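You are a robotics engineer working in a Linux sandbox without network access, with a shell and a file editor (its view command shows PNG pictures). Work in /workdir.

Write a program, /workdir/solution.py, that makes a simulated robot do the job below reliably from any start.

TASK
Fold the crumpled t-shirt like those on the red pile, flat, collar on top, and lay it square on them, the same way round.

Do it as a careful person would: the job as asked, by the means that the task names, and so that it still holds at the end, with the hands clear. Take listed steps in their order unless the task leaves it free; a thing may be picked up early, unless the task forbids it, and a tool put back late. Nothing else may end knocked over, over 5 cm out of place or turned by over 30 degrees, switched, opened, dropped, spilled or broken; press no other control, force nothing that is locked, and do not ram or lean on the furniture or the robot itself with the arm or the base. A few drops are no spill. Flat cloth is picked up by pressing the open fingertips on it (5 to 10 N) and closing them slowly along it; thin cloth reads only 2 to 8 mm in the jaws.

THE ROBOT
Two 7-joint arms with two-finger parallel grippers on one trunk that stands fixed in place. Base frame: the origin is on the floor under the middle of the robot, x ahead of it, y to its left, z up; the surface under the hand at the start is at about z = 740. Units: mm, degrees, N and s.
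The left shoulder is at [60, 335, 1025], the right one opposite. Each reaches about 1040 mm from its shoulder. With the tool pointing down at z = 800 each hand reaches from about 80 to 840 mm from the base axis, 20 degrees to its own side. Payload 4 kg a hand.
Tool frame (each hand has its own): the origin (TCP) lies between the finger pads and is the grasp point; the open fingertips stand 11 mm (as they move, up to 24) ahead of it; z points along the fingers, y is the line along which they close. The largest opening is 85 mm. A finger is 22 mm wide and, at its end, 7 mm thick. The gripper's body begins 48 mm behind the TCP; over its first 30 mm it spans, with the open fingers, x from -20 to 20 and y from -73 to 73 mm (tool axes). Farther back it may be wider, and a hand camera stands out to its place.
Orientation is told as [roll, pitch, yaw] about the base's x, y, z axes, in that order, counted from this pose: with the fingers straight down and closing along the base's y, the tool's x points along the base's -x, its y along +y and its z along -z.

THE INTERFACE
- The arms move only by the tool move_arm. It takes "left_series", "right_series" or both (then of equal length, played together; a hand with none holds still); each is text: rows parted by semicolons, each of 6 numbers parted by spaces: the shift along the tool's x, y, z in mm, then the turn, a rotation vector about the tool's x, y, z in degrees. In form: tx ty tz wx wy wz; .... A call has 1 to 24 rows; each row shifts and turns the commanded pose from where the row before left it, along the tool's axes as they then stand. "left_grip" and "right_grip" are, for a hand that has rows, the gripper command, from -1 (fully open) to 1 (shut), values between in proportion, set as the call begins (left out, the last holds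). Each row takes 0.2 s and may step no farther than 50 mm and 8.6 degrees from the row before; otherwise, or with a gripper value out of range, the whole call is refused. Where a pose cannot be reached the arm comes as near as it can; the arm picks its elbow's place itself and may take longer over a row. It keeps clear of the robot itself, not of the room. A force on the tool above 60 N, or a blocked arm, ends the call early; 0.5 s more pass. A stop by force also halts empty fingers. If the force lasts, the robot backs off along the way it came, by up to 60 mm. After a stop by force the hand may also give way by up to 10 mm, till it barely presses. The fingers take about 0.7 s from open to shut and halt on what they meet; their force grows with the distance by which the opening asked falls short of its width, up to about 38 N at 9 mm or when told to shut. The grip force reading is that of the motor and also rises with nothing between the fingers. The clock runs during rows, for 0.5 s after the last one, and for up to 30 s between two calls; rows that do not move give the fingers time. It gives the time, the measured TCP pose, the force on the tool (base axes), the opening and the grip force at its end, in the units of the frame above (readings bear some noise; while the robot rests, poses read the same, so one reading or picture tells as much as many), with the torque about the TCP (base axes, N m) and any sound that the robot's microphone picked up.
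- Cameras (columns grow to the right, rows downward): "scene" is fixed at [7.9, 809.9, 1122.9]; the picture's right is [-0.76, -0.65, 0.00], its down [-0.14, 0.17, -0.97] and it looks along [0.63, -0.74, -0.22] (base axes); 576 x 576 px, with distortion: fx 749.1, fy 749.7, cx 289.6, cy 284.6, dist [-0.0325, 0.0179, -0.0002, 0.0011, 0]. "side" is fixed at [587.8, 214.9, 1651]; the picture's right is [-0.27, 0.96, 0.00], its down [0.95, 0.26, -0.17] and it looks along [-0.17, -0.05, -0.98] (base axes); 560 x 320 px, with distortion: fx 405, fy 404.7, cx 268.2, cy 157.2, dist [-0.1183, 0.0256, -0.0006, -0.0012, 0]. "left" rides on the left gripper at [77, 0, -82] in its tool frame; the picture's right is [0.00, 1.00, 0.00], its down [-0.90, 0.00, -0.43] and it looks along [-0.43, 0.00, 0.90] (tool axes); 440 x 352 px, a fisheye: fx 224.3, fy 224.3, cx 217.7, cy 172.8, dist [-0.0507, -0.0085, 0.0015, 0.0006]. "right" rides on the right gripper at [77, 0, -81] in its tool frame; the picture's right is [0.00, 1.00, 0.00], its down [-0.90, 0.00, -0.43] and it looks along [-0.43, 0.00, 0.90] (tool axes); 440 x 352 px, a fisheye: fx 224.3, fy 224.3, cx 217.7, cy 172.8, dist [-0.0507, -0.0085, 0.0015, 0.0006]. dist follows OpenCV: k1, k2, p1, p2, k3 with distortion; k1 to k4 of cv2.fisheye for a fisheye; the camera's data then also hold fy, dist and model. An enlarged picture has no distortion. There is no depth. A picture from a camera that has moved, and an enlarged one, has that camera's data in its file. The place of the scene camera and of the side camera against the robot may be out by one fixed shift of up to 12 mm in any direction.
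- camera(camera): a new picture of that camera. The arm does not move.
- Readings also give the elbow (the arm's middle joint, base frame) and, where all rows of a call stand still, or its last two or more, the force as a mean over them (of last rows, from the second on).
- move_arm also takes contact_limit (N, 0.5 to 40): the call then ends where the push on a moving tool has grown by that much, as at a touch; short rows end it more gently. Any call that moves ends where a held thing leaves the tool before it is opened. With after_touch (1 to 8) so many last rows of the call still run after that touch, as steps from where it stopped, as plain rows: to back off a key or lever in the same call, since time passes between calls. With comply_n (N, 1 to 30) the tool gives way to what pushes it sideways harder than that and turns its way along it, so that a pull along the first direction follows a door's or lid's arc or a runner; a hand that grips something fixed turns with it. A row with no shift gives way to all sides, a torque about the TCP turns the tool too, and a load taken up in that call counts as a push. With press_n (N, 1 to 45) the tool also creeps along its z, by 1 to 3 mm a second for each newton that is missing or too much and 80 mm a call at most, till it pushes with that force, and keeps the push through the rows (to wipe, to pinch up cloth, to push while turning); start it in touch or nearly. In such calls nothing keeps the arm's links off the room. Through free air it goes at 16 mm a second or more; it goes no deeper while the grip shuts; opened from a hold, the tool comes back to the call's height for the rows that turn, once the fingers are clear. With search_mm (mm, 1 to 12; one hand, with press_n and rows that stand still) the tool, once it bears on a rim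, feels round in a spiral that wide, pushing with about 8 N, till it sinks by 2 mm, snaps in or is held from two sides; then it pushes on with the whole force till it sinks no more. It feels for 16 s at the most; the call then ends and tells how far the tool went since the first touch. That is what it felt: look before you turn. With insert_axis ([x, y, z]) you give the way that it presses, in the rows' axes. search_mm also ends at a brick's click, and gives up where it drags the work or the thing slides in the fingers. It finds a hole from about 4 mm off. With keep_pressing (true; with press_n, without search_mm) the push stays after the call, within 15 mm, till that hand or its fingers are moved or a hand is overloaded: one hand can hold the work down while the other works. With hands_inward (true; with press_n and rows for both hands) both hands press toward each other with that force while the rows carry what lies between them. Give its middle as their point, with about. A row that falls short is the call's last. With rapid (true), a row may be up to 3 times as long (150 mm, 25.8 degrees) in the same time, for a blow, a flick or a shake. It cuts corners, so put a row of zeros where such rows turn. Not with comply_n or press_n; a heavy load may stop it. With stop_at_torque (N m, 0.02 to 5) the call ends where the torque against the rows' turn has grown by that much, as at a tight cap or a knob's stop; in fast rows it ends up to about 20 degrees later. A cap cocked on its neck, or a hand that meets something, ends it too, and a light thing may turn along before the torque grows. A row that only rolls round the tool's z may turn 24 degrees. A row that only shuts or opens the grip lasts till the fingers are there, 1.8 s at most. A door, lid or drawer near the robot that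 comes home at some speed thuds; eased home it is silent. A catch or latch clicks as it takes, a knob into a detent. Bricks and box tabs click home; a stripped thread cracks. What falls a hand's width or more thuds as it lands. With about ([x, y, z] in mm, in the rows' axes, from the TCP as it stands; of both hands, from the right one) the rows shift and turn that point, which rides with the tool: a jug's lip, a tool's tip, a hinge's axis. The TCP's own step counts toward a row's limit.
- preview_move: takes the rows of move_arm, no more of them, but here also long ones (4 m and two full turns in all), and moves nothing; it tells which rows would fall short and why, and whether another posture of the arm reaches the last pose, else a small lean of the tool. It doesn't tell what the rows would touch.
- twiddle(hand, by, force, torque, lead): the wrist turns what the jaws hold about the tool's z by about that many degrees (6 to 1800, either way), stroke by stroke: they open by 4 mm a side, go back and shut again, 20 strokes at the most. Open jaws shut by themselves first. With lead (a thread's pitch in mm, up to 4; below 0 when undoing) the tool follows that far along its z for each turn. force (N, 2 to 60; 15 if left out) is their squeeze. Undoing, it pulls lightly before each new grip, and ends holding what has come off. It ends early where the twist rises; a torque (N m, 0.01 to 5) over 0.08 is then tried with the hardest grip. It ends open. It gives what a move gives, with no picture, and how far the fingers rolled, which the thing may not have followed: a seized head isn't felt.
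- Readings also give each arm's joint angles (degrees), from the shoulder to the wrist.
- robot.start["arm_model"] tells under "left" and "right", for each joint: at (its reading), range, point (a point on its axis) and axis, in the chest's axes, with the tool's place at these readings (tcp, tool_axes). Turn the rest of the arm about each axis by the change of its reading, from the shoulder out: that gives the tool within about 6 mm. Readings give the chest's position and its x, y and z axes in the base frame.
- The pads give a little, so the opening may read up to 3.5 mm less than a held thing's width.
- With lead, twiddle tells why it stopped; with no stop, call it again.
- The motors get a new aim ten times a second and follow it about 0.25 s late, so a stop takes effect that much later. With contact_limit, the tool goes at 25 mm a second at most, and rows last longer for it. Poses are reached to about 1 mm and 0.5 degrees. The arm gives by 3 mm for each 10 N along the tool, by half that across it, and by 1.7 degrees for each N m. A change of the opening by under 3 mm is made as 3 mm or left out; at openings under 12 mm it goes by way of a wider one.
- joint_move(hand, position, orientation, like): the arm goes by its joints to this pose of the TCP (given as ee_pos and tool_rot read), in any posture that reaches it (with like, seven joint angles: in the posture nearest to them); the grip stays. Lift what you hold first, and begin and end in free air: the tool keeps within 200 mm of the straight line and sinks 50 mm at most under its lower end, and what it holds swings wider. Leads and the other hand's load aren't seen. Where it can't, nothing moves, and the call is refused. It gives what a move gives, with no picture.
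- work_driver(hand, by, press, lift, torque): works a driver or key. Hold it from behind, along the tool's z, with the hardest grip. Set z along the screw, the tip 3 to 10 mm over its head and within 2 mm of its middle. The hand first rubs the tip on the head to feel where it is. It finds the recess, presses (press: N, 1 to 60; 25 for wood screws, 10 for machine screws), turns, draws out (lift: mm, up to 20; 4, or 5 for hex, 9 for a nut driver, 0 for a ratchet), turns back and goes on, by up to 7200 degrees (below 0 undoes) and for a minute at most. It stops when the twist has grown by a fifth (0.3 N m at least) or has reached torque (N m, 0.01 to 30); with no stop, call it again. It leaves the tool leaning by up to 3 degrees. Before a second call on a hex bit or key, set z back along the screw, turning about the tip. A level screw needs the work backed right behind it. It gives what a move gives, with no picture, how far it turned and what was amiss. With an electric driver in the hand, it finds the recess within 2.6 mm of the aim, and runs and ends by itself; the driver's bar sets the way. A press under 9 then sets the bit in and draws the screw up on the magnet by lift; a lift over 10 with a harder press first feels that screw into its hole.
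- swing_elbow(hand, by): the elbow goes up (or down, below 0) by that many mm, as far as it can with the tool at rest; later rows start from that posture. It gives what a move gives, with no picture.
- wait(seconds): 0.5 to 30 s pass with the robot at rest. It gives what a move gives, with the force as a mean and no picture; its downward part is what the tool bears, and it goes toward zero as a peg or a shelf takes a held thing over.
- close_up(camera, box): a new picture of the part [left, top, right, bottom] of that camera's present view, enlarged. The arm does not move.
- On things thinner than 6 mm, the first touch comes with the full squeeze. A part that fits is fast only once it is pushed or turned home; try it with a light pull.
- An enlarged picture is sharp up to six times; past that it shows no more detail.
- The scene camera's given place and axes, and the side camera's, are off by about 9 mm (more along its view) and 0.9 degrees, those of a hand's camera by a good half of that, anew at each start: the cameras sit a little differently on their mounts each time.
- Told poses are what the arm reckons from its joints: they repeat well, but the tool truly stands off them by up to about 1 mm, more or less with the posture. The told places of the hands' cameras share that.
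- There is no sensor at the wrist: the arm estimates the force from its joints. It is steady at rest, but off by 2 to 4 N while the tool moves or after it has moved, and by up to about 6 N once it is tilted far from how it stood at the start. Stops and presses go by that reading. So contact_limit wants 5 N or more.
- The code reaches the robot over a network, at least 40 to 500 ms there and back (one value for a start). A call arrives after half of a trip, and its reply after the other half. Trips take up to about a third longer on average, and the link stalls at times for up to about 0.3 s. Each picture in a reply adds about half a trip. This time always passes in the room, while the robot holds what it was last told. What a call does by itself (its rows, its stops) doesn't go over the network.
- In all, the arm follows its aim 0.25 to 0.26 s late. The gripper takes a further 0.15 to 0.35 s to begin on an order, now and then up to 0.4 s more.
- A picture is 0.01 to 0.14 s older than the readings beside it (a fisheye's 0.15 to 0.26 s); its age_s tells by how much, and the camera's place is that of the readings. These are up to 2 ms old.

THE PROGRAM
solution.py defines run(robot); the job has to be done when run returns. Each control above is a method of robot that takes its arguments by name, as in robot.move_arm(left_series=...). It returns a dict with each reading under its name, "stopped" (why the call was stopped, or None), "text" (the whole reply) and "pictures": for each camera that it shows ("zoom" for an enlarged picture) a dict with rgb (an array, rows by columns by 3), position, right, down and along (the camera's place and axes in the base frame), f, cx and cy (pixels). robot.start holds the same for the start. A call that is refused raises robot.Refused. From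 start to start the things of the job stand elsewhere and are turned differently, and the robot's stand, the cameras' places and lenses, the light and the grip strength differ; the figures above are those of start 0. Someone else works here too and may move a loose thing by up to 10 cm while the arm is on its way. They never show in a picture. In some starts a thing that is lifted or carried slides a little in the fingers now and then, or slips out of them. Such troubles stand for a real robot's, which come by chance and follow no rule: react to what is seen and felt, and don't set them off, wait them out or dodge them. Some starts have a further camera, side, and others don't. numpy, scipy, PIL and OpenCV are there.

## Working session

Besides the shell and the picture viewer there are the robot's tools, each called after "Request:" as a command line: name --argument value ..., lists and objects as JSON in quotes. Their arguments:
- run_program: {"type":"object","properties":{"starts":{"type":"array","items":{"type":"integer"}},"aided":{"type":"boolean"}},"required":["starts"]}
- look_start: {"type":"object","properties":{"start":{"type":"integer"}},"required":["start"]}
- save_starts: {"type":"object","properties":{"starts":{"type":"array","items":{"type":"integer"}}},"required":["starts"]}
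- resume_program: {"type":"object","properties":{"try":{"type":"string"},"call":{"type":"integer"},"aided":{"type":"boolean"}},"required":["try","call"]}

Start 0 reads:
t: 0.0
left_ee_pos: [414.3, 526.2, 1104.8]
left_tool_rot: [0.0, 0.0, 0.0]
left_ft_force: [0.0, 0.0, 0.0]
left_wrist_torque: [0.0, 0.0, 0.0]
left_width: 85.3
left_grasp_force: 0.1
left_joint angles: [3.4, 14.4, 43.5, 82.4, -9.8, 87.1, -140.3]
left_elbow: [169.0, 330.8, 1430.9]
right_ee_pos: [374.1, 40.8, 1037.0]
right_tool_rot: [0.0, 0.0, 0.0]
right_ft_force: [0.0, 0.0, 0.0]
right_wrist_torque: [0.0, 0.0, 0.0]
right_width: 85.3
right_grasp_force: 0.1
right_joint angles: [49.7, 24.9, 0.3, 76.1, -0.1, 79.0, 130.6]
right_elbow: [178.9, -198.1, 1406.2]
chest position: [0.0, -0.1, 1024.9]
chest axes: [[1.0, 0.0004, 0.0], [-0.0004, 1.0, 0.0], [0.0, 0.0, 1.0]]
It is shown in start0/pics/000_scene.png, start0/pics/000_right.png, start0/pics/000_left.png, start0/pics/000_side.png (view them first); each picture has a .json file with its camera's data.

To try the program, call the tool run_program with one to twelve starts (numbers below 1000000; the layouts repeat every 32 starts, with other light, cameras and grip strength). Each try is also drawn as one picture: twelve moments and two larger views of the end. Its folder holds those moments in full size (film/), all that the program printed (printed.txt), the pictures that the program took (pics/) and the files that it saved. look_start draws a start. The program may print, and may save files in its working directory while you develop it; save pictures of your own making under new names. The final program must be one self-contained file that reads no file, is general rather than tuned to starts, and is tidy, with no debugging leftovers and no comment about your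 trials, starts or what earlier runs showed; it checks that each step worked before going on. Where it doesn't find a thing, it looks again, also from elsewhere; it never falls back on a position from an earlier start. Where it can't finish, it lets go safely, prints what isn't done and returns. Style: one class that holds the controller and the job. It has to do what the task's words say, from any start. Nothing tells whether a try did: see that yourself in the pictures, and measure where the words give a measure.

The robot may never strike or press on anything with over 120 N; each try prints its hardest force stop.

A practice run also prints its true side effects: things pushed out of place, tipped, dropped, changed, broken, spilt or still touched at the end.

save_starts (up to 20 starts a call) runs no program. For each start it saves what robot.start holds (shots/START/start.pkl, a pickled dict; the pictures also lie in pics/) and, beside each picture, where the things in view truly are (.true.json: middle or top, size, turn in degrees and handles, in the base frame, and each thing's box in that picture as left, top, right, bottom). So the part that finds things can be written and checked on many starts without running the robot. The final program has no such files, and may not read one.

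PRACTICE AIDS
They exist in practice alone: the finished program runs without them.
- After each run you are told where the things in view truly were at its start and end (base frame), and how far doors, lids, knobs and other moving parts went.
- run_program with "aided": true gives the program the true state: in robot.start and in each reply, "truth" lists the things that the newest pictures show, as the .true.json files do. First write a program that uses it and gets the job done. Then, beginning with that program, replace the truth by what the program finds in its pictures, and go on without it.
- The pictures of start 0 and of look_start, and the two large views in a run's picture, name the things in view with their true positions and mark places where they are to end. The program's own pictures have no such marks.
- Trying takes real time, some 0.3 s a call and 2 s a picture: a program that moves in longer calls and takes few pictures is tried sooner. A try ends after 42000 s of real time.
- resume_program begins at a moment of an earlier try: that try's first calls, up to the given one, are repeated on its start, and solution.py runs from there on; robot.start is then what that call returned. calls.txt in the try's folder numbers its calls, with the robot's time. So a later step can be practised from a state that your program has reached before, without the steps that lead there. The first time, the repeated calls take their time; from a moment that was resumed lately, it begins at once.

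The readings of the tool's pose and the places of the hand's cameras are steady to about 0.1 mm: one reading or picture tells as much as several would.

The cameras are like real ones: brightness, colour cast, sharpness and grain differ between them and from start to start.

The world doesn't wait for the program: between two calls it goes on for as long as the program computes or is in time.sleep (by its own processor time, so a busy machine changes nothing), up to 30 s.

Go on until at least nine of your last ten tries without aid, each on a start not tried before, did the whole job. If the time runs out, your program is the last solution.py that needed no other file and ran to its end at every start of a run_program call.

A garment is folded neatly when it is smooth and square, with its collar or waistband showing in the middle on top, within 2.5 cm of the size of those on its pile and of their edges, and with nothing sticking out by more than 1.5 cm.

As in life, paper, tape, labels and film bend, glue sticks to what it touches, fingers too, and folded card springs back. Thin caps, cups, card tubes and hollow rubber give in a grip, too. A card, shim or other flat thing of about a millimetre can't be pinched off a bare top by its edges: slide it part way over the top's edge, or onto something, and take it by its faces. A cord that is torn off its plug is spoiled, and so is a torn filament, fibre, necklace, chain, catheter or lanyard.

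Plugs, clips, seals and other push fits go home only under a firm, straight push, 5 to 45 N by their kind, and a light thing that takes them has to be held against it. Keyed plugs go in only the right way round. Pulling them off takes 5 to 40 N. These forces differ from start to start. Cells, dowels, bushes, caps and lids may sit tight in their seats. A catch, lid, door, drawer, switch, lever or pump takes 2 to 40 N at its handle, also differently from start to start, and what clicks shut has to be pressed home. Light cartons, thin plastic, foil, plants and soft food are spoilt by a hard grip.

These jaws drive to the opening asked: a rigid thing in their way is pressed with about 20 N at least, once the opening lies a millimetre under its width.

```bash
cd /workdir; ls -laR . | head -50; cat start0/pics/*.json; nproc; free -g; python3 -V; pip list 2>/dev/null
```

```text
.:
total 16
drwxr-xr-x  4 agent agent 4096 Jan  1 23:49 .
drwxr-xr-x 22 root  root  4096 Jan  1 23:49 ..
drwxr-xr-x  2 agent agent 4096 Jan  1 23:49 pics
drwxr-xr-x  3 agent agent 4096 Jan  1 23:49 start0

./pics:
total 8
drwxr-xr-x 2 agent agent 4096 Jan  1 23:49 .
drwxr-xr-x 4 agent agent 4096 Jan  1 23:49 ..

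./start0:
total 12
drwxr-xr-x 3 agent agent 4096 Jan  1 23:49 .
drwxr-xr-x 4 agent agent 4096 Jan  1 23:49 ..
drwxr-xr-x 2 agent agent 4096 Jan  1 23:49 pics

./start0/pics:
total 968
drwxr-xr-x 2 agent agent   4096 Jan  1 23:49 .
drwxr-xr-x 3 agent agent   4096 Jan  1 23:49 ..
-rw-r--r-- 1 agent agent    270 Jan  1  1970 000_left.json
-rw-r--r-- 1 agent agent 165061 Jan  1  1970 000_left.png
-rw-r--r-- 1 agent agent    264 Jan  1  1970 000_right.json
-rw-r--r-- 1 agent agent 210137 Jan  1  1970 000_right.png
-rw-r--r-- 1 agent agent    272 Jan  1  1970 000_scene.json
-rw-r--r-- 1 agent agent 356661 Jan  1  1970 000_scene.png
-rw-r--r-- 1 agent agent    272 Jan  1  1970 000_side.json
-rw-r--r-- 1 agent agent 225087 Jan  1  1970 000_side.png
{"position": [337.7, 526.9, 1185.4], "right": [-0.0012, 1.0, 0.0005], "down": [0.9031, 0.0009, 0.4294], "along": [0.4294, 0.0011, -0.9031], "f": 224.3, "cx": 217.7, "cy": 172.8, "fy": 224.3, "dist": [-0.0507, -0.0085, 0.0015, 0.0006], "model": "fisheye", "age_s": 0.233}{"position": [297.7, 40.6, 1118.9], "right": [-0.0009, 1.0, 0.001], "down": [0.9028, 0.0005, 0.43], "along": [0.43, 0.0013, -0.9028], "f": 224.3, "cx": 217.7, "cy": 172.8, "fy": 224.3, "dist": [-0.0507, -0.0085, 0.0015, 0.0006], "model": "fisheye", "age_s": 0.186}{"position": [7.9, 809.9, 1122.9], "right": [-0.7635, -0.6458, 0.0], "down": [-0.1445, 0.1709, -0.9746], "along": [0.6294, -0.7442, -0.2238], "f": 749.1, "cx": 289.6, "cy": 284.6, "fy": 749.7, "dist": [-0.0325, 0.0179, -0.0002, 0.0011, 0], "model": "radial", "age_s": 0.1}{"position": [587.8, 214.9, 1651.0], "right": [-0.269, 0.9632, 0.0], "down": [0.9483, 0.2648, -0.1749], "along": [-0.1685, -0.047, -0.9846], "f": 405.0, "cx": 268.2, "cy": 157.2, "fy": 404.7, "dist": [-0.1183, 0.0256, -0.0006, -0.0012, 0], "model":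 "radial", "age_s": 0.1}2
               total        used        free      shared  buff/cache   available
Mem:               3           0           3           0           0           3
Swap:              0           0           0
Python 3.13.15
```

View /workdir/start0/pics/000_scene.png

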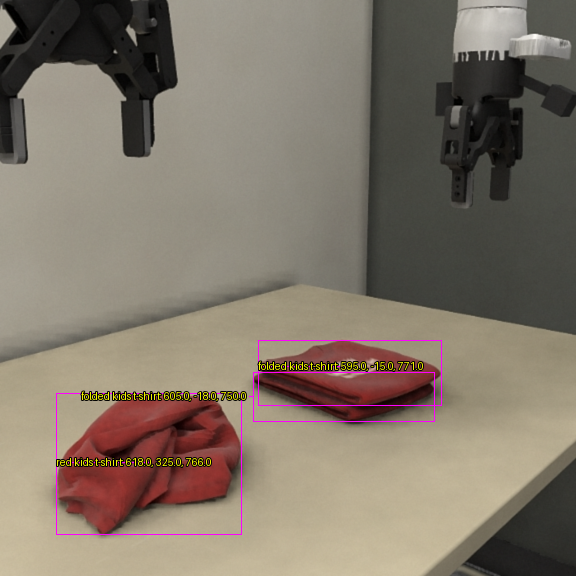

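View /workdir/start0/pics/000_side.png

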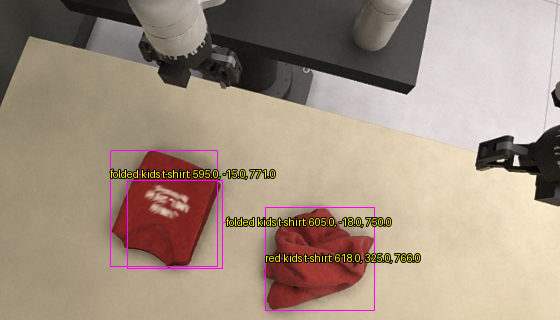

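View /workdir/start0/pics/000_left.png

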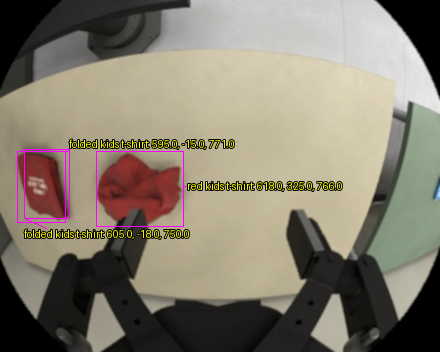

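View /workdir/start0/pics/000_right.png

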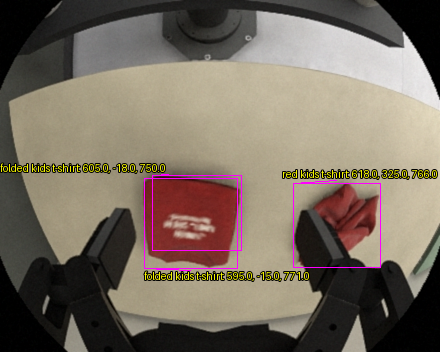

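Request:
save_starts --starts '[0,1,2,3,4,5,6,7,8,9,10,11,12,13,14,15]'

```text
shots/0: start.pkl, pics/000_scene.true.json, pics/000_right.true.json, pics/000_left.true.json, pics/000_side.true.json
shots/1: start.pkl, pics/000_scene.true.json, pics/000_right.true.json, pics/000_left.true.json, pics/000_side.true.json
shots/2: start.pkl, pics/000_scene.true.json, pics/000_right.true.json, pics/000_left.true.json, pics/000_side.true.json
shots/3: start.pkl, pics/000_scene.true.json, pics/000_right.true.json, pics/000_left.true.json, pics/000_side.true.json
shots/4: start.pkl, pics/000_scene.true.json, pics/000_right.true.json, pics/000_left.true.json, pics/000_side.true.json
shots/5: start.pkl, pics/000_scene.true.json, pics/000_right.true.json, pics/000_left.true.json, pics/000_side.true.json
shots/6: start.pkl, pics/000_scene.true.json, pics/000_right.true.json, pics/000_left.true.json, pics/000_side.true.json
shots/7: start.pkl, pics/000_scene.true.json, pics/000_right.true.json, pics/000_left.true.json, pics/000_side.true.json
shots/8: start.pkl, pics/000_scene.true.json, pics/000_right.true.json, pics/000_left.true.json, pics/000_side.true.json
shots/9: start.pkl, pics/000_scene.true.json, pics/000_right.true.json, pics/000_left.true.json, pics/000_side.true.json
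shots/10: start.pkl, pics/000_scene.true.json, pics/000_right.true.json, pics/000_left.true.json, pics/000_side.true.json
shots/11: start.pkl, pics/000_scene.true.json, pics/000_right.true.json, pics/000_left.true.json, pics/000_side.true.json
shots/12: start.pkl, pics/000_scene.true.json, pics/000_right.true.json, pics/000_left.true.json, pics/000_side.true.json
shots/13: start.pkl, pics/000_scene.true.json, pics/000_right.true.json, pics/000_left.true.json, pics/000_side.true.json
shots/14: start.pkl, pics/000_scene.true.json, pics/000_right.true.json, pics/000_left.true.json, pics/000_side.true.json
shots/15: start.pkl, pics/000_scene.true.json, pics/000_right.true.json, pics/000_left.true.json, pics/000_side.true.json
```

```bash
cd /workdir; ls -R shots/0; cat shots/0/pics/000_scene.true.json; python3 -c "
import pickle
s=pickle.load(open('shots/0/start.pkl','rb'))
for k,v in s.items():
    if k=='pictures':
        for c,p in v.items(): print(c,{a:(b if a!='rgb' else b.shape) for a,b in p.items()})
    else: print(k,repr(v))
import numpy,scipy,cv2,PIL
print(numpy.__version__,scipy.__version__,cv2.__version__,PIL.__version__)
"; python3 -c "help('modules')" 2>/dev/null | tail -80; which gcc g++ cc clang
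```

```text
shots/0:
pics
start.pkl

shots/0/pics:
000_left.json
000_left.png
000_left.true.json
000_right.json
000_right.png
000_right.true.json
000_scene.json
000_scene.png
000_scene.true.json
000_side.json
000_side.png
000_side.true.json
{"time_s": 0.0, "things": [{"name": "red kids t-shirt", "centre": [618.0, 325.0, 766.0], "corners": [[501.0, 325.0, 745.0], [582.0, 231.0, 771.0], [740.0, 269.0, 747.0], [616.0, 440.0, 748.0]], "top_z": 813.0, "own_corners": [[637.0, 324.0, 741.0], [586.0, 369.0, 741.0], [555.0, 396.0, 745.0], [703.0, 276.0, 741.0]], "lies_open": 0.24, "neck": [582.0, 435.0, 741.0], "box": [56, 393, 241, 534]}, {"name": "folded kids t-shirt", "centre": [595.0, -15.0, 771.0], "size": [189.0, 229.0, 21.0], "yaw": -96.0, "tilt": 0, "foot_top_z": [761.0, 782.0], "box": [258, 340, 441, 405]}, {"name": "folded kids t-shirt", "centre": [605.0, -18.0, 750.0], "size": [189.0, 229.0, 21.0], "yaw": -98.0, "tilt": 0, "foot_top_z": [738.0, 762.0], "box": [253, 372, 434, 421]}]}stopped None
text 't: 0.0\nleft_ee_pos: [414.3, 526.2, 1104.8]\nleft_tool_rot: [0.0, 0.0, 0.0]\nleft_ft_force: [0.0, 0.0, 0.0]\nleft_wrist_torque: [0.0, 0.0, 0.0]\nleft_width: 85.3\nleft_grasp_force: 0.1\nleft_joint angles: [3.4, 14.4, 43.5, 82.4, -9.8, 87.1, -140.3]\nleft_elbow: [169.0, 330.8, 1430.9]\nright_ee_pos: [374.1, 40.8, 1037.0]\nright_tool_rot: [0.0, 0.0, 0.0]\nright_ft_force: [0.0, 0.0, 0.0]\nright_wrist_torque: [0.0, 0.0, 0.0]\nright_width: 85.3\nright_grasp_force: 0.1\nright_joint angles: [49.7, 24.9, 0.3, 76.1, -0.1, 79.0, 130.6]\nright_elbow: [178.9, -198.1, 1406.2]\nchest position: [0.0, -0.1, 1024.9]\nchest axes: [[1.0, 0.0004, 0.0], [-0.0004, 1.0, 0.0], [0.0, 0.0, 1.0]]'
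t 0.0
left_ee_pos [414.3, 526.2, 1104.8]
left_tool_rot [0.0, 0.0, 0.0]
left_ft_force [0.0, 0.0, 0.0]
left_wrist_torque [0.0, 0.0, 0.0]
left_width 85.3
left_grasp_force 0.1
left_joint angles [3.4, 14.4, 43.5, 82.4, -9.8, 87.1, -140.3]
left_elbow [169.0, 330.8, 1430.9]
right_ee_pos [374.1, 40.8, 1037.0]
right_tool_rot [0.0, 0.0, 0.0]
right_ft_force [0.0, 0.0, 0.0]
right_wrist_torque [0.0, 0.0, 0.0]
right_width 85.3
right_grasp_force 0.1
right_joint angles [49.7, 24.9, 0.3, 76.1, -0.1, 79.0, 130.6]
right_elbow [178.9, -198.1, 1406.2]
chest position [0.0, -0.1, 1024.9]
chest axes [[1.0, 0.0004, 0.0], [-0.0004, 1.0, 0.0], [0.0, 0.0, 1.0]]
scene {'position': array([   7.9,  809.9, 1122.9]), 'right': array([-0.7635, -0.6458,  0.    ]), 'down': array([-0.1445,  0.1709, -0.9746]), 'along': array([ 0.6294, -0.7442, -0.2238]), 'f': 749.1, 'cx': 289.6, 'cy': 284.6, 'fy': 749.7, 'dist': array([-0.0325,  0.0179, -0.0002,  0.0011,  0.    ]), 'model': 'radial', 'age_s': 0.1, 'rgb': (576, 576, 3)}
right {'position': array([ 297.7,   40.6, 1118.9]), 'right': array([-9.e-04,  1.e+00,  1.e-03]), 'down': array([9.028e-01, 5.000e-04, 4.300e-01]), 'along': array([ 0.43  ,  0.0013, -0.9028]), 'f': 224.3, 'cx': 217.7, 'cy': 172.8, 'fy': 224.3, 'dist': array([-0.0507, -0.0085,  0.0015,  0.0006]), 'model': 'fisheye', 'age_s': 0.186, 'rgb': (352, 440, 3)}
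left {'position': array([ 337.7,  526.9, 1185.4]), 'right': array([-1.2e-03,  1.0e+00,  5.0e-04]), 'down': array([9.031e-01, 9.000e-04, 4.294e-01]), 'along': array([ 0.4294,  0.0011, -0.9031]), 'f': 224.3, 'cx': 217.7, 'cy': 172.8, 'fy': 224.3, 'dist': array([-0.0507, -0.0085,  0.0015,  0.0006]), 'model': 'fisheye', 'age_s': 0.233, 'rgb': (352, 440, 3)}
side {'position': array([ 587.8,  214.9, 1651. ]), 'right': array([-0.269 ,  0.9632,  0.    ]), 'down': array([ 0.9483,  0.2648, -0.1749]), 'along': array([-0.1685, -0.047 , -0.9846]), 'f': 405.0, 'cx': 268.2, 'cy': 157.2, 'fy': 404.7, 'dist': array([-0.1183,  0.0256, -0.0006, -0.0012,  0.    ]), 'model': 'radial', 'age_s': 0.1, 'rgb': (320, 560, 3)}
arm_model {'left': {'at': [3.43, 14.35, 43.55, 82.41, -9.84, 87.13, -140.31], 'range': [[-175.0, 175.0], [-126.0, 126.0], [-175.0, 175.0], [2.0, 145.0], [-175.0, 175.0], [-117.0, 117.0], [-175.0, 175.0]], 'point': [[60.0, 330.0, -128.4], [60.3, 335.4, 0.0], [112.8, 338.6, 203.8], [168.8, 330.6, 406.5], [332.9, 458.8, 395.0], [414.4, 526.2, 389.7], [414.5, 526.1, 222.2]], 'axis': [[0.0, 0.0, -1.0], [0.0598, 0.9982, 0.0], [0.2475, -0.0148, 0.9688], [-0.6229, 0.7634, 0.1708], [0.7683, 0.6381, -0.0501], [-0.6389, 0.7693, 0.0002], [-0.0001, 0.0001, -1.0]], 'slides': [False, False, False, False, False, False, False], 'tcp': [414.5, 526.1, 80.2], 'tool_axes': [[-1.0, -0.0004, 0.0001], [-0.0004, 1.0, 0.0001], [-0.0001, 0.0001, -1.0]]}, 'right': {'at': [49.74, 24.89, 0.27, 76.11, -0.12, 78.96, 130.56], 'range': [[-175.0, 175.0], [-126.0, 126.0], [-175.0, 175.0], [2.0, 145.0], [-175.0, 175.0], [-117.0, 117.0], [-175.0, 175.0]], 'point': [[60.0, -330.0, -128.4], [64.1, -333.5, 0.0], [126.2, -270.0, 190.8], [178.6, -198.3, 381.7], [306.7, -38.7, 341.9], [374.1, 40.5, 321.7], [374.0, 40.7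, 154.2]], 'axis': [[0.0, 0.0, 1.0], [-0.7631, 0.6463, 0.0], [-0.272, -0.3212, -0.9071], [-0.7603, 0.6495, -0.002], [-0.6379, -0.7461, 0.1909], [-0.7601, 0.6498, 0.0], [-0.0004, -0.0005, 1.0]], 'slides': [False, False, False, False, False, False, False], 'tcp': [374.1, 40.7, 12.2], 'tool_axes': [[-1.0, -0.0005, -0.0004], [-0.0005, 1.0, 0.0005], [0.0004, 0.0005, -1.0]]}}
2.3.5 1.16.1 4.12.0 12.3.0
__future__          _string             fileinput           resource
__hello__           _strptime           fnmatch             rlcompleter
__phello__          _struct             fractions           robot_link
_abc                _suggestions        fsspec              runpy
_aix_support        _symtable           ftplib              sched
_android_support    _sysconfig          functools           scipy
_apple_support      _sysconfigdata__linux_x86_64-linux-gnu gc                  secrets
_ast                _testbuffer         genericpath         select
_asyncio            _testcapi           getopt              selectors
_bisect             _testclinic         getpass             shelve
_blake2             _testclinic_limited gettext             shlex
_bz2                _testexternalinspection glfw                shutil
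_codecs             _testimportmultiple glob                signal
_codecs_cn          _testinternalcapi   graphlib            site
_codecs_hk          _testlimitedcapi    grp                 smtplib
_codecs_iso2022     _testmultiphase     gzip                socket
_codecs_jp          _testsinglephase    hashlib             socketserver
_codecs_kr          _thread             heapq               sqlite3
_codecs_tw          _threading_local    hmac                sre_compile
_collections        _tokenize           html                sre_constants
_collections_abc    _tracemalloc        http                sre_parse
_colorize           _typing             idlelib             ssl
_compat_pickle      _uuid               imaplib             stat
_compression        _warnings           importlib           statistics
_contextvars        _weakref            importlib_resources string
_csv                _weakrefset         inspect             stringprep
_ctypes             _xxtestfuzz         io                  struct
_ctypes_test        _zoneinfo           ipaddress           subprocess
_curses             abc                 itertools           symtable
_curses_panel       absl                json                sys
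_datetime           antigravity         keyword             sysconfig
_dbm                argparse            linecache           syslog
_decimal            array               locale              tabnanny
_elementtree        ast                 logging             tarfile
_functools          asyncio             lzma                tempfile
_gdbm               atexit              mailbox             termios
_hashlib            base64              marshal             test
_heapq              bdb                 math                textwrap
_imp                binascii            mimetypes           this
_interpchannels     bisect              mmap                threading
_interpqueues       builtins            modulefinder        time
_interpreters       bz2                 mujoco              timeit
_io                 cProfile            multiprocessing     tkinter
_ios_support        calendar            netrc               token
_json               cmath               ntpath              tokenize
_locale             cmd                 nturl2path          tomllib
_lsprof             code                numbers             trace
_lzma               codecs              numpy               traceback
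_markupbase         codeop              opcode              tracemalloc
_md5                collections         operator            tty
_multibytecodec     colorsys            optparse            turtle
_multiprocessing    compileall          os                  turtledemo
_opcode             concurrent          pathlib             types
_opcode_metadata    configparser        pdb                 typing
_operator           contextlib          pickle              typing_extensions
_osx_support        contextvars         pickletools         unicodedata
_pickle             copy                pkgutil             unittest
_posixshmem         copyreg             platform            urllib
_posixsubprocess    csv                 plistlib            uuid
_py_abc             ctypes              poplib              venv
_pydatetime         curses              posix               warnings
_pydecimal          cv2                 posixpath           wave
_pyio               dataclasses         pprint              weakref
_pylong             datetime            profile             webbrowser
_pyrepl             dbm                 pstats              wsgiref
_queue              decimal             pty                 xml
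_random             difflib             pwd                 xmlrpc
_sha1               dis                 py_compile          xxlimited
_sha2               doctest             pyclbr              xxlimited_35
_sha3               email               pydoc               xxsubtype
_signal             encodings           pydoc_data          zipapp
_sitebuiltins       ensurepip           pyexpat             zipfile
_socket             enum                queue               zipimport
_sqlite3            errno               quopri              zipp
_sre                etils               random              zlib
_ssl                faulthandler        re                  zoneinfo

Enter any module name to get more help.  Or, type "modules spam" to search
for modules whose name or summary contain the string "spam".
which: no gcc in (/usr/local/sbin:/usr/local/bin:/usr/sbin:/usr/bin:/sbin:/bin)
which: no g++ in (/usr/local/sbin:/usr/local/bin:/usr/sbin:/usr/bin:/sbin:/bin)
which: no cc in (/usr/local/sbin:/usr/local/bin:/usr/sbin:/usr/bin:/sbin:/bin)
which: no clang in (/usr/local/sbin:/usr/local/bin:/usr/sbin:/usr/bin:/sbin:/bin)
```

Request:
save_starts --starts '[16,17,18,19,20,21,22,23,24,25,26,27,28,29,30,31]'

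```text
shots/16: start.pkl, pics/000_scene.true.json, pics/000_right.true.json, pics/000_left.true.json, pics/000_side.true.json
shots/17: start.pkl, pics/000_scene.true.json, pics/000_right.true.json, pics/000_left.true.json, pics/000_side.true.json
shots/18: start.pkl, pics/000_scene.true.json, pics/000_right.true.json, pics/000_left.true.json, pics/000_side.true.json
shots/19: start.pkl, pics/000_scene.true.json, pics/000_right.true.json, pics/000_left.true.json, pics/000_side.true.json
shots/20: start.pkl, pics/000_scene.true.json, pics/000_right.true.json, pics/000_left.true.json, pics/000_side.true.json
shots/21: start.pkl, pics/000_scene.true.json, pics/000_right.true.json, pics/000_left.true.json, pics/000_side.true.json
shots/22: start.pkl, pics/000_scene.true.json, pics/000_right.true.json, pics/000_left.true.json, pics/000_side.true.json
shots/23: start.pkl, pics/000_scene.true.json, pics/000_right.true.json, pics/000_left.true.json, pics/000_side.true.json
shots/24: start.pkl, pics/000_scene.true.json, pics/000_right.true.json, pics/000_left.true.json, pics/000_side.true.json
shots/25: start.pkl, pics/000_scene.true.json, pics/000_right.true.json, pics/000_left.true.json, pics/000_side.true.json
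shots/26: start.pkl, pics/000_scene.true.json, pics/000_right.true.json, pics/000_left.true.json, pics/000_side.true.json
shots/27: start.pkl, pics/000_scene.true.json, pics/000_right.true.json, pics/000_left.true.json, pics/000_side.true.json
shots/28: start.pkl, pics/000_scene.true.json, pics/000_right.true.json, pics/000_left.true.json, pics/000_side.true.json
shots/29: start.pkl, pics/000_scene.true.json, pics/000_right.true.json, pics/000_left.true.json, pics/000_side.true.json
shots/30: start.pkl, pics/000_scene.true.json, pics/000_right.true.json, pics/000_left.true.json, pics/000_side.true.json
shots/31: start.pkl, pics/000_scene.true.json, pics/000_right.true.json, pics/000_left.true.json, pics/000_side.true.json
```

```bash
cd /workdir; mkdir -p dev; cat > dev/overview.py <<'E'
import pickle,json,numpy as np,cv2
for blk in range(4):
    rows=[]
    for i in range(blk*8,blk*8+8):
        s=pickle.load(open(f'shots/{i}/start.pkl','rb'))
        ims=[]
        for c in ['scene','side','left','right']:
            if c in s['pictures']:
                im=s['pictures'][c]['rgb'][:,:,::-1]
                h=240; im=cv2.resize(im,(int(im.shape[1]*h/im.shape[0]),h),interpolation=cv2.INTER_AREA)
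            else: im=np.zeros((240,420,3),np.uint8)
            ims.append(im)
        r=np.hstack(ims); r=np.ascontiguousarray(np.pad(r,((0,0),(0,max(0,1300-r.shape[1])),(0,0)))[:,:1300])
        cv2.putText(r,str(i),(5,20),0,0.8,(0,255,255),2)
        rows.append(r)
    cv2.imwrite(f'dev/ov{blk}.png',np.vstack(rows))
for i in range(32):
    s=pickle.load(open(f'shots/{i}/start.pkl','rb'))
    th={}
    import glob
    for f in glob.glob(f'shots/{i}/pics/*.true.json'):
        for t in json.load(open(f))['things']:
            th[(t['name'],tuple(t['centre']))]=t
    print(i,list(s['pictures']),s['left_ee_pos'],s['right_ee_pos'],s['chest position'],np.round(s['pictures']['scene']['position']))
    for k,t in th.items():
        print('    ',{a:b for a,b in t.items() if a not in('box','corners','own_corners')})
E
python3 dev/overview.py
```

```text
0 ['scene', 'right', 'left', 'side'] [414.3, 526.2, 1104.8] [374.1, 40.8, 1037.0] [0.0, -0.1, 1024.9] [   8.  810. 1123.]
     {'name': 'red kids t-shirt', 'centre': [618.0, 325.0, 766.0], 'top_z': 813.0, 'lies_open': 0.24, 'neck': [582.0, 435.0, 741.0]}
     {'name': 'folded kids t-shirt', 'centre': [595.0, -15.0, 771.0], 'size': [189.0, 229.0, 21.0], 'yaw': -96.0, 'tilt': 0, 'foot_top_z': [761.0, 782.0]}
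     {'name': 'folded kids t-shirt', 'centre': [605.0, -18.0, 750.0], 'size': [189.0, 229.0, 21.0], 'yaw': -98.0, 'tilt': 0, 'foot_top_z': [738.0, 762.0]}
1 ['scene', 'right', 'left', 'side'] [431.3, 159.4, 1087.9] [489.4, -236.7, 1026.4] [0.0, 0.1, 1024.9] [ 144.  612. 1045.]
     {'name': 'red kids t-shirt', 'centre': [451.0, -53.0, 766.0], 'top_z': 813.0, 'lies_open': 0.24, 'neck': [472.0, 60.0, 741.0]}
     {'name': 'folded kids t-shirt', 'centre': [396.0, -361.0, 771.0], 'size': [189.0, 229.0, 21.0], 'yaw': -109.0, 'tilt': 0, 'foot_top_z': [761.0, 782.0]}
     {'name': 'folded kids t-shirt', 'centre': [406.0, -359.0, 750.0], 'size': [189.0, 229.0, 21.0], 'yaw': -112.0, 'tilt': 0, 'foot_top_z': [738.0, 762.0]}
2 ['scene', 'right', 'left', 'side'] [456.4, 295.0, 1033.5] [444.7, -118.1, 1089.0] [0.2, 0.1, 1024.8] [ 717. -534. 1074.]
     {'name': 'red kids t-shirt', 'centre': [605.0, 61.0, 766.0], 'top_z': 813.0, 'lies_open': 0.24, 'neck': [637.0, 171.0, 741.0]}
     {'name': 'folded kids t-shirt', 'centre': [640.0, -241.0, 771.0], 'size': [189.0, 229.0, 21.0], 'yaw': -60.0, 'tilt': 0, 'foot_top_z': [761.0, 782.0]}
     {'name': 'folded kids t-shirt', 'centre': [646.0, -236.0, 750.0], 'size': [189.0, 229.0, 21.0], 'yaw': -63.0, 'tilt': 0, 'foot_top_z': [738.0, 762.0]}
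3 ['scene', 'right', 'left', 'side'] [427.5, 458.4, 1097.0] [371.1, 59.6, 1001.6] [-0.0, 0.2, 1024.7] [  75.  820. 1216.]
     {'name': 'red kids t-shirt', 'centre': [489.0, 324.0, 766.0], 'top_z': 813.0, 'lies_open': 0.24, 'neck': [473.0, 438.0, 741.0]}
     {'name': 'folded kids t-shirt', 'centre': [428.0, -31.0, 771.0], 'size': [189.0, 229.0, 21.0], 'yaw': -85.0, 'tilt': 0, 'foot_top_z': [761.0, 782.0]}
     {'name': 'folded kids t-shirt', 'centre': [440.0, -24.0, 750.0], 'size': [189.0, 229.0, 21.0], 'yaw': -88.0, 'tilt': 0, 'foot_top_z': [738.0, 762.0]}
4 ['scene', 'right', 'left', 'side'] [499.0, 215.4, 1012.4] [498.7, -215.9, 1001.2] [0.1, -0.1, 1024.7] [ 256. -665. 1137.]
     {'name': 'red kids t-shirt', 'centre': [492.0, 9.0, 766.0], 'top_z': 813.0, 'lies_open': 0.24, 'neck': [531.0, 117.0, 741.0]}
     {'name': 'folded kids t-shirt', 'centre': [530.0, -348.0, 771.0], 'size': [189.0, 229.0, 21.0], 'yaw': -123.0, 'tilt': 0, 'foot_top_z': [761.0, 782.0]}
     {'name': 'folded kids t-shirt', 'centre': [538.0, -346.0, 750.0], 'size': [189.0, 229.0, 21.0], 'yaw': -125.0, 'tilt': 0, 'foot_top_z': [738.0, 762.0]}
5 ['scene', 'right', 'left', 'side'] [472.9, 266.7, 1031.9] [444.7, -116.0, 1085.6] [-0.0, -0.0, 1024.8] [ 904.  414. 1196.]
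     {'name': 'red kids t-shirt', 'centre': [516.0, 113.0, 766.0], 'top_z': 813.0, 'lies_open': 0.24, 'neck': [496.0, 227.0, 741.0]}
     {'name': 'folded kids t-shirt', 'centre': [599.0, -186.0, 771.0], 'size': [189.0, 229.0, 21.0], 'yaw': -93.0, 'tilt': 0, 'foot_top_z': [761.0, 782.0]}
     {'name': 'folded kids t-shirt', 'centre': [609.0, -186.0, 750.0], 'size': [189.0, 229.0, 21.0], 'yaw': -96.0, 'tilt': 0, 'foot_top_z': [738.0, 762.0]}
6 ['scene', 'right', 'left', 'side'] [466.3, 418.8, 1042.0] [375.2, 26.5, 1052.6] [-0.1, 0.1, 1024.8] [ 874. -327. 1044.]
     {'name': 'red kids t-shirt', 'centre': [619.0, 192.0, 766.0], 'top_z': 813.0, 'lies_open': 0.24, 'neck': [641.0, 305.0, 741.0]}
     {'name': 'folded kids t-shirt', 'centre': [650.0, -76.0, 771.0], 'size': [189.0, 229.0, 21.0], 'yaw': -122.0, 'tilt': 0, 'foot_top_z': [761.0, 782.0]}
     {'name': 'folded kids t-shirt', 'centre': [658.0, -73.0, 750.0], 'size': [189.0, 229.0, 21.0], 'yaw': -124.0, 'tilt': 0, 'foot_top_z': [738.0, 762.0]}
7 ['scene', 'right', 'left', 'side'] [458.2, 596.8, 1044.1] [453.9, 74.2, 1056.1] [0.1, 0.0, 1024.9] [ -77.  754. 1096.]
     {'name': 'red kids t-shirt', 'centre': [610.0, 398.0, 766.0], 'top_z': 813.0, 'lies_open': 0.24, 'neck': [620.0, 513.0, 741.0]}
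     {'name': 'folded kids t-shirt', 'centre': [617.0, 122.0, 771.0], 'size': [189.0, 229.0, 21.0], 'yaw': -111.0, 'tilt': 0, 'foot_top_z': [761.0, 782.0]}
     {'name': 'folded kids t-shirt', 'centre': [627.0, 125.0, 750.0], 'size': [189.0, 229.0, 21.0], 'yaw': -114.0, 'tilt': 0, 'foot_top_z': [738.0, 762.0]}
8 ['scene', 'right', 'left', 'side'] [480.6, 253.3, 1025.5] [501.1, -210.8, 1037.1] [0.1, 0.1, 1024.7] [ 690. -570. 1176.]
     {'name': 'red kids t-shirt', 'centre': [578.0, 24.0, 766.0], 'top_z': 813.0, 'lies_open': 0.24, 'neck': [572.0, 138.0, 741.0]}
     {'name': 'folded kids t-shirt', 'centre': [520.0, -338.0, 771.0], 'size': [189.0, 229.0, 21.0], 'yaw': -112.0, 'tilt': 0, 'foot_top_z': [761.0, 782.0]}
     {'name': 'folded kids t-shirt', 'centre': [529.0, -334.0, 750.0], 'size': [189.0, 229.0, 21.0], 'yaw': -115.0, 'tilt': 0, 'foot_top_z': [738.0, 762.0]}
9 ['scene', 'right', 'left', 'side'] [456.3, 625.1, 1038.2] [374.0, 37.2, 1071.7] [-0.1, 0.1, 1024.7] [ 800. -212. 1214.]
     {'name': 'red kids t-shirt', 'centre': [473.0, 390.0, 766.0], 'top_z': 813.0, 'lies_open': 0.24, 'neck': [435.0, 499.0, 741.0]}
     {'name': 'folded kids t-shirt', 'centre': [400.0, 86.0, 771.0], 'size': [189.0, 229.0, 21.0], 'yaw': -117.0, 'tilt': 0, 'foot_top_z': [761.0, 782.0]}
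     {'name': 'folded kids t-shirt', 'centre': [409.0, 90.0, 750.0], 'size': [189.0, 229.0, 21.0], 'yaw': -120.0, 'tilt': 0, 'foot_top_z': [738.0, 762.0]}
10 ['scene', 'right', 'left', 'side'] [371.1, 494.3, 1025.5] [376.0, 11.3, 1078.5] [0.0, 0.1, 1024.6] [ 758. -331. 1219.]
     {'name': 'red kids t-shirt', 'centre': [586.0, 334.0, 766.0], 'top_z': 813.0, 'lies_open': 0.24, 'neck': [571.0, 448.0, 741.0]}
     {'name': 'folded kids t-shirt', 'centre': [487.0, 22.0, 771.0], 'size': [189.0, 229.0, 21.0], 'yaw': -95.0, 'tilt': 0, 'foot_top_z': [761.0, 782.0]}
     {'name': 'folded kids t-shirt', 'centre': [497.0, 20.0, 750.0], 'size': [189.0, 229.0, 21.0], 'yaw': -98.0, 'tilt': 0, 'foot_top_z': [738.0, 762.0]}
11 ['scene', 'right', 'left', 'side'] [523.5, 146.8, 1034.5] [421.8, -184.4, 1069.2] [0.0, 0.1, 1024.9] [ 774. -526. 1105.]
     {'name': 'red kids t-shirt', 'centre': [455.0, -17.0, 766.0], 'top_z': 813.0, 'lies_open': 0.24, 'neck': [458.0, 98.0, 741.0]}
     {'name': 'folded kids t-shirt', 'centre': [544.0, -444.0, 771.0], 'size': [189.0, 229.0, 21.0], 'yaw': -68.0, 'tilt': 0, 'foot_top_z': [761.0, 782.0]}
     {'name': 'folded kids t-shirt', 'centre': [552.0, -436.0, 750.0], 'size': [189.0, 229.0, 21.0], 'yaw': -70.0, 'tilt': 0, 'foot_top_z': [738.0, 762.0]}
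12 ['scene', 'right', 'left', 'side'] [449.0, 99.4, 1102.1] [478.4, -258.1, 1054.4] [-0.1, -0.0, 1024.6] [ 877.  281. 1215.]
     {'name': 'red kids t-shirt', 'centre': [498.0, -101.0, 766.0], 'top_z': 813.0, 'lies_open': 0.24, 'neck': [543.0, 5.0, 741.0]}
     {'name': 'folded kids t-shirt', 'centre': [471.0, -324.0, 771.0], 'size': [189.0, 229.0, 21.0], 'yaw': -90.0, 'tilt': 0, 'foot_top_z': [761.0, 782.0]}
     {'name': 'folded kids t-shirt', 'centre': [481.0, -321.0, 750.0], 'size': [189.0, 229.0, 21.0], 'yaw': -93.0, 'tilt': 0, 'foot_top_z': [738.0, 762.0]}
13 ['scene', 'right', 'left', 'side'] [407.6, 211.9, 1084.3] [478.8, -258.4, 1013.3] [-0.2, 0.1, 1024.8] [ 846.  402. 1195.]
     {'name': 'red kids t-shirt', 'centre': [375.0, 17.0, 766.0], 'top_z': 813.0, 'lies_open': 0.24, 'neck': [421.0, 123.0, 741.0]}
     {'name': 'folded kids t-shirt', 'centre': [406.0, -319.0, 771.0], 'size': [189.0, 229.0, 21.0], 'yaw': -89.0, 'tilt': 0, 'foot_top_z': [761.0, 782.0]}
     {'name': 'folded kids t-shirt', 'centre': [416.0, -315.0, 750.0], 'size': [189.0, 229.0, 21.0], 'yaw': -92.0, 'tilt': 0, 'foot_top_z': [738.0, 762.0]}
14 ['scene', 'right', 'left', 'side'] [516.0, 547.8, 1023.8] [372.1, 53.9, 1019.7] [-0.0, 0.1, 1024.7] [-121.  803. 1042.]
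     {'name': 'red kids t-shirt', 'centre': [479.0, 383.0, 766.0], 'top_z': 813.0, 'lies_open': 0.24, 'neck': [432.0, 488.0, 741.0]}
     {'name': 'folded kids t-shirt', 'centre': [401.0, 106.0, 771.0], 'size': [189.0, 229.0, 21.0], 'yaw': -88.0, 'tilt': 0, 'foot_top_z': [761.0, 782.0]}
     {'name': 'folded kids t-shirt', 'centre': [411.0, 111.0, 750.0], 'size': [189.0, 229.0, 21.0], 'yaw': -91.0, 'tilt': 0, 'foot_top_z': [738.0, 762.0]}
15 ['scene', 'right', 'left', 'side'] [354.2, 524.6, 1087.0] [376.1, 10.7, 1077.3] [-0.1, -0.1, 1024.7] [ 646. -348. 1196.]
     {'name': 'red kids t-shirt', 'centre': [491.0, 344.0, 766.0], 'top_z': 813.0, 'lies_open': 0.24, 'neck': [519.0, 455.0, 741.0]}
     {'name': 'folded kids t-shirt', 'centre': [471.0, 64.0, 771.0], 'size': [189.0, 229.0, 21.0], 'yaw': -72.0, 'tilt': 0, 'foot_top_z': [761.0, 782.0]}
     {'name': 'folded kids t-shirt', 'centre': [480.0, 74.0, 750.0], 'size': [189.0, 229.0, 21.0], 'yaw': -75.0, 'tilt': 0, 'foot_top_z': [738.0, 762.0]}
16 ['scene', 'right', 'left', 'side'] [538.8, 69.6, 1077.1] [442.6, -444.1, 1058.9] [0.0, -0.0, 1024.9] [ 895.  368. 1070.]
     {'name': 'red kids t-shirt', 'centre': [535.0, -185.0, 766.0], 'top_z': 813.0, 'lies_open': 0.24, 'neck': [492.0, -78.0, 741.0]}
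     {'name': 'folded kids t-shirt', 'centre': [599.0, -455.0, 771.0], 'size': [189.0, 229.0, 21.0], 'yaw': -80.0, 'tilt': 0, 'foot_top_z': [761.0, 782.0]}
     {'name': 'folded kids t-shirt', 'centre': [610.0, -443.0, 750.0], 'size': [189.0, 229.0, 21.0], 'yaw': -82.0, 'tilt': 0, 'foot_top_z': [738.0, 762.0]}
17 ['scene', 'right', 'left', 'side'] [508.5, 366.6, 1031.7] [530.7, -115.9, 1010.4] [0.1, 0.0, 1025.0] [ 934.  576. 1114.]
     {'name': 'red kids t-shirt', 'centre': [576.0, 70.0, 766.0], 'top_z': 813.0, 'lies_open': 0.24, 'neck': [564.0, 184.0, 741.0]}
     {'name': 'folded kids t-shirt', 'centre': [651.0, -277.0, 771.0], 'size': [189.0, 229.0, 21.0], 'yaw': -61.0, 'tilt': 0, 'foot_top_z': [761.0, 782.0]}
     {'name': 'folded kids t-shirt', 'centre': [657.0, -272.0, 750.0], 'size': [189.0, 229.0, 21.0], 'yaw': -63.0, 'tilt': 0, 'foot_top_z': [738.0, 762.0]}
18 ['scene', 'right', 'left', 'side'] [470.3, 587.1, 1004.3] [374.7, 34.7, 1050.3] [0.0, 0.0, 1024.9] [-536.  784. 1219.]
     {'name': 'red kids t-shirt', 'centre': [492.0, 242.0, 766.0], 'top_z': 813.0, 'lies_open': 0.24, 'neck': [507.0, 356.0, 741.0]}
     {'name': 'folded kids t-shirt', 'centre': [419.0, -75.0, 771.0], 'size': [189.0, 229.0, 21.0], 'yaw': -75.0, 'tilt': 0, 'foot_top_z': [761.0, 782.0]}
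     {'name': 'folded kids t-shirt', 'centre': [429.0, -62.0, 750.0], 'size': [189.0, 229.0, 21.0], 'yaw': -77.0, 'tilt': 0, 'foot_top_z': [738.0, 762.0]}
19 ['scene', 'right', 'left', 'side'] [507.9, 193.8, 1040.0] [509.9, -188.4, 1050.2] [-0.0, -0.2, 1024.8] [ 105. -630. 1086.]
     {'name': 'red kids t-shirt', 'centre': [514.0, 41.0, 766.0], 'top_z': 813.0, 'lies_open': 0.24, 'neck': [499.0, 155.0, 741.0]}
     {'name': 'folded kids t-shirt', 'centre': [511.0, -313.0, 771.0], 'size': [189.0, 229.0, 21.0], 'yaw': -66.0, 'tilt': 0, 'foot_top_z': [761.0, 782.0]}
     {'name': 'folded kids t-shirt', 'centre': [519.0, -307.0, 750.0], 'size': [189.0, 229.0, 21.0], 'yaw': -68.0, 'tilt': 0, 'foot_top_z': [738.0, 762.0]}
20 ['scene', 'right', 'left', 'side'] [476.1, 262.4, 1012.8] [510.6, -186.4, 1011.6] [0.1, -0.0, 1024.7] [ 780.  624. 1213.]
     {'name': 'red kids t-shirt', 'centre': [667.0, 45.0, 766.0], 'top_z': 813.0, 'lies_open': 0.24, 'neck': [697.0, 155.0, 741.0]}
     {'name': 'folded kids t-shirt', 'centre': [732.0, -260.0, 771.0], 'size': [189.0, 229.0, 21.0], 'yaw': -118.0, 'tilt': 0, 'foot_top_z': [761.0, 782.0]}
     {'name': 'folded kids t-shirt', 'centre': [741.0, -257.0, 750.0], 'size': [189.0, 229.0, 21.0], 'yaw': -121.0, 'tilt': 0, 'foot_top_z': [738.0, 762.0]}
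21 ['scene', 'right', 'left', 'side'] [456.7, 512.9, 1042.5] [376.5, 2.2, 1051.9] [0.0, 0.2, 1024.7] [ 715. -406. 1071.]
     {'name': 'red kids t-shirt', 'centre': [599.0, 424.0, 766.0], 'top_z': 813.0, 'lies_open': 0.24, 'neck': [552.0, 529.0, 741.0]}
     {'name': 'folded kids t-shirt', 'centre': [542.0, 136.0, 771.0], 'size': [189.0, 229.0, 21.0], 'yaw': -114.0, 'tilt': 0, 'foot_top_z': [761.0, 782.0]}
     {'name': 'folded kids t-shirt', 'centre': [551.0, 141.0, 750.0], 'size': [189.0, 229.0, 21.0], 'yaw': -117.0, 'tilt': 0, 'foot_top_z': [738.0, 762.0]}
22 ['scene', 'right', 'left', 'side'] [444.9, 119.4, 1035.1] [468.0, -276.1, 1027.9] [-0.0, 0.1, 1024.5] [ 580. -667. 1156.]
     {'name': 'red kids t-shirt', 'centre': [497.0, -137.0, 766.0], 'top_z': 813.0, 'lies_open': 0.24, 'neck': [510.0, -22.0, 741.0]}
     {'name': 'folded kids t-shirt', 'centre': [471.0, -364.0, 771.0], 'size': [189.0, 229.0, 21.0], 'yaw': -121.0, 'tilt': 0, 'foot_top_z': [761.0, 782.0]}
     {'name': 'folded kids t-shirt', 'centre': [479.0, -361.0, 750.0], 'size': [189.0, 229.0, 21.0], 'yaw': -123.0, 'tilt': 0, 'foot_top_z': [738.0, 762.0]}
23 ['scene', 'right', 'left', 'side'] [443.6, 121.3, 1044.5] [472.4, -268.7, 1014.9] [0.0, 0.1, 1024.8] [ 924. -471. 1184.]
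     {'name': 'red kids t-shirt', 'centre': [603.0, -99.0, 766.0], 'top_z': 813.0, 'lies_open': 0.24, 'neck': [589.0, 15.0, 741.0]}
     {'name': 'folded kids t-shirt', 'centre': [504.0, -396.0, 771.0], 'size': [189.0, 229.0, 21.0], 'yaw': -70.0, 'tilt': 0, 'foot_top_z': [761.0, 782.0]}
     {'name': 'folded kids t-shirt', 'centre': [512.0, -386.0, 750.0], 'size': [189.0, 229.0, 21.0], 'yaw': -73.0, 'tilt': 0, 'foot_top_z': [738.0, 762.0]}
24 ['scene', 'right', 'left', 'side'] [425.8, 174.3, 1067.8] [516.3, -168.9, 1007.0] [0.1, 0.0, 1025.1] [ 819.  571. 1109.]
     {'name': 'red kids t-shirt', 'centre': [657.0, 6.0, 766.0], 'top_z': 813.0, 'lies_open': 0.24, 'neck': [696.0, 114.0, 741.0]}
     {'name': 'folded kids t-shirt', 'centre': [754.0, -232.0, 771.0], 'size': [189.0, 229.0, 21.0], 'yaw': -92.0, 'tilt': 0, 'foot_top_z': [761.0, 782.0]}
     {'name': 'folded kids t-shirt', 'centre': [764.0, -231.0, 750.0], 'size': [189.0, 229.0, 21.0], 'yaw': -94.0, 'tilt': 0, 'foot_top_z': [738.0, 762.0]}
25 ['scene', 'right', 'left', 'side'] [405.5, 478.2, 1095.6] [376.3, 6.1, 1039.0] [-0.1, -0.1, 1024.9] [ 691.  866. 1050.]
     {'name': 'red kids t-shirt', 'centre': [512.0, 260.0, 766.0], 'top_z': 813.0, 'lies_open': 0.24, 'neck': [499.0, 374.0, 741.0]}
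     {'name': 'folded kids t-shirt', 'centre': [453.0, -54.0, 771.0], 'size': [189.0, 229.0, 21.0], 'yaw': -54.0, 'tilt': 0, 'foot_top_z': [761.0, 782.0]}
     {'name': 'folded kids t-shirt', 'centre': [457.0, -49.0, 750.0], 'size': [189.0, 229.0, 21.0], 'yaw': -57.0, 'tilt': 0, 'foot_top_z': [738.0, 762.0]}
26 ['scene', 'right', 'left', 'side'] [429.1, 493.8, 1071.9] [369.4, 71.2, 974.9] [0.1, -0.1, 1024.8] [ -74.  660. 1125.]
     {'name': 'red kids t-shirt', 'centre': [574.0, 387.0, 766.0], 'top_z': 813.0, 'lies_open': 0.24, 'neck': [558.0, 501.0, 741.0]}
     {'name': 'folded kids t-shirt', 'centre': [489.0, 186.0, 771.0], 'size': [189.0, 229.0, 21.0], 'yaw': -121.0, 'tilt': 0, 'foot_top_z': [761.0, 782.0]}
     {'name': 'folded kids t-shirt', 'centre': [497.0, 189.0, 750.0], 'size': [189.0, 229.0, 21.0], 'yaw': -124.0, 'tilt': 0, 'foot_top_z': [738.0, 762.0]}
27 ['scene', 'right', 'left', 'side'] [487.8, 462.7, 1036.1] [374.5, 36.3, 1024.6] [0.1, -0.0, 1024.9] [ -89. 1005. 1354.]
     {'name': 'red kids t-shirt', 'centre': [588.0, 283.0, 766.0], 'top_z': 813.0, 'lies_open': 0.24, 'neck': [564.0, 395.0, 741.0]}
     {'name': 'folded kids t-shirt', 'centre': [530.0, -66.0, 771.0], 'size': [189.0, 229.0, 21.0], 'yaw': -69.0, 'tilt': 0, 'foot_top_z': [761.0, 782.0]}
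     {'name': 'folded kids t-shirt', 'centre': [538.0, -57.0, 750.0], 'size': [189.0, 229.0, 21.0], 'yaw': -72.0, 'tilt': 0, 'foot_top_z': [738.0, 762.0]}
28 ['scene', 'right', 'left', 'side'] [454.3, 397.2, 1059.9] [375.3, -25.5, 1051.0] [-0.1, 0.2, 1024.7] [  17.  635. 1176.]
     {'name': 'red kids t-shirt', 'centre': [601.0, 170.0, 766.0], 'top_z': 813.0, 'lies_open': 0.24, 'neck': [633.0, 280.0, 741.0]}
     {'name': 'folded kids t-shirt', 'centre': [613.0, -219.0, 771.0], 'size': [189.0, 229.0, 21.0], 'yaw': -80.0, 'tilt': 0, 'foot_top_z': [761.0, 782.0]}
     {'name': 'folded kids t-shirt', 'centre': [624.0, -207.0, 750.0], 'size': [189.0, 229.0, 21.0], 'yaw': -83.0, 'tilt': 0, 'foot_top_z': [738.0, 762.0]}
29 ['scene', 'right', 'left', 'side'] [494.6, 224.7, 1028.3] [516.8, -168.0, 1040.4] [-0.2, 0.0, 1024.9] [ 928. -443. 1176.]
     {'name': 'red kids t-shirt', 'centre': [677.0, -34.0, 766.0], 'top_z': 813.0, 'lies_open': 0.24, 'neck': [697.0, 79.0, 741.0]}
     {'name': 'folded kids t-shirt', 'centre': [696.0, -333.0, 771.0], 'size': [189.0, 229.0, 21.0], 'yaw': -107.0, 'tilt': 0, 'foot_top_z': [761.0, 782.0]}
     {'name': 'folded kids t-shirt', 'centre': [705.0, -331.0, 750.0], 'size': [189.0, 229.0, 21.0], 'yaw': -109.0, 'tilt': 0, 'foot_top_z': [738.0, 762.0]}
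30 ['scene', 'right', 'left', 'side'] [507.9, 191.5, 1044.5] [485.4, -244.2, 1009.8] [-0.1, 0.1, 1024.9] [  76. -595. 1092.]
     {'name': 'red kids t-shirt', 'centre': [549.0, -49.0, 766.0], 'top_z': 813.0, 'lies_open': 0.24, 'neck': [573.0, 64.0, 741.0]}
     {'name': 'folded kids t-shirt', 'centre': [621.0, -324.0, 771.0], 'size': [189.0, 229.0, 21.0], 'yaw': -83.0, 'tilt': 0, 'foot_top_z': [761.0, 782.0]}
     {'name': 'folded kids t-shirt', 'centre': [633.0, -315.0, 750.0], 'size': [189.0, 229.0, 21.0], 'yaw': -86.0, 'tilt': 0, 'foot_top_z': [738.0, 762.0]}
31 ['scene', 'right', 'left', 'side'] [433.5, 153.8, 1076.3] [509.9, -187.5, 1022.6] [-0.1, 0.0, 1024.7] [ 764.  499. 1061.]
     {'name': 'red kids t-shirt', 'centre': [451.0, 38.0, 766.0], 'top_z': 813.0, 'lies_open': 0.24, 'neck': [493.0, 145.0, 741.0]}
     {'name': 'folded kids t-shirt', 'centre': [516.0, -302.0, 771.0], 'size': [189.0, 229.0, 21.0], 'yaw': -83.0, 'tilt': 0, 'foot_top_z': [761.0, 782.0]}
     {'name': 'folded kids t-shirt', 'centre': [528.0, -293.0, 750.0], 'size': [189.0, 229.0, 21.0], 'yaw': -86.0, 'tilt': 0, 'foot_top_z': [738.0, 762.0]}
```

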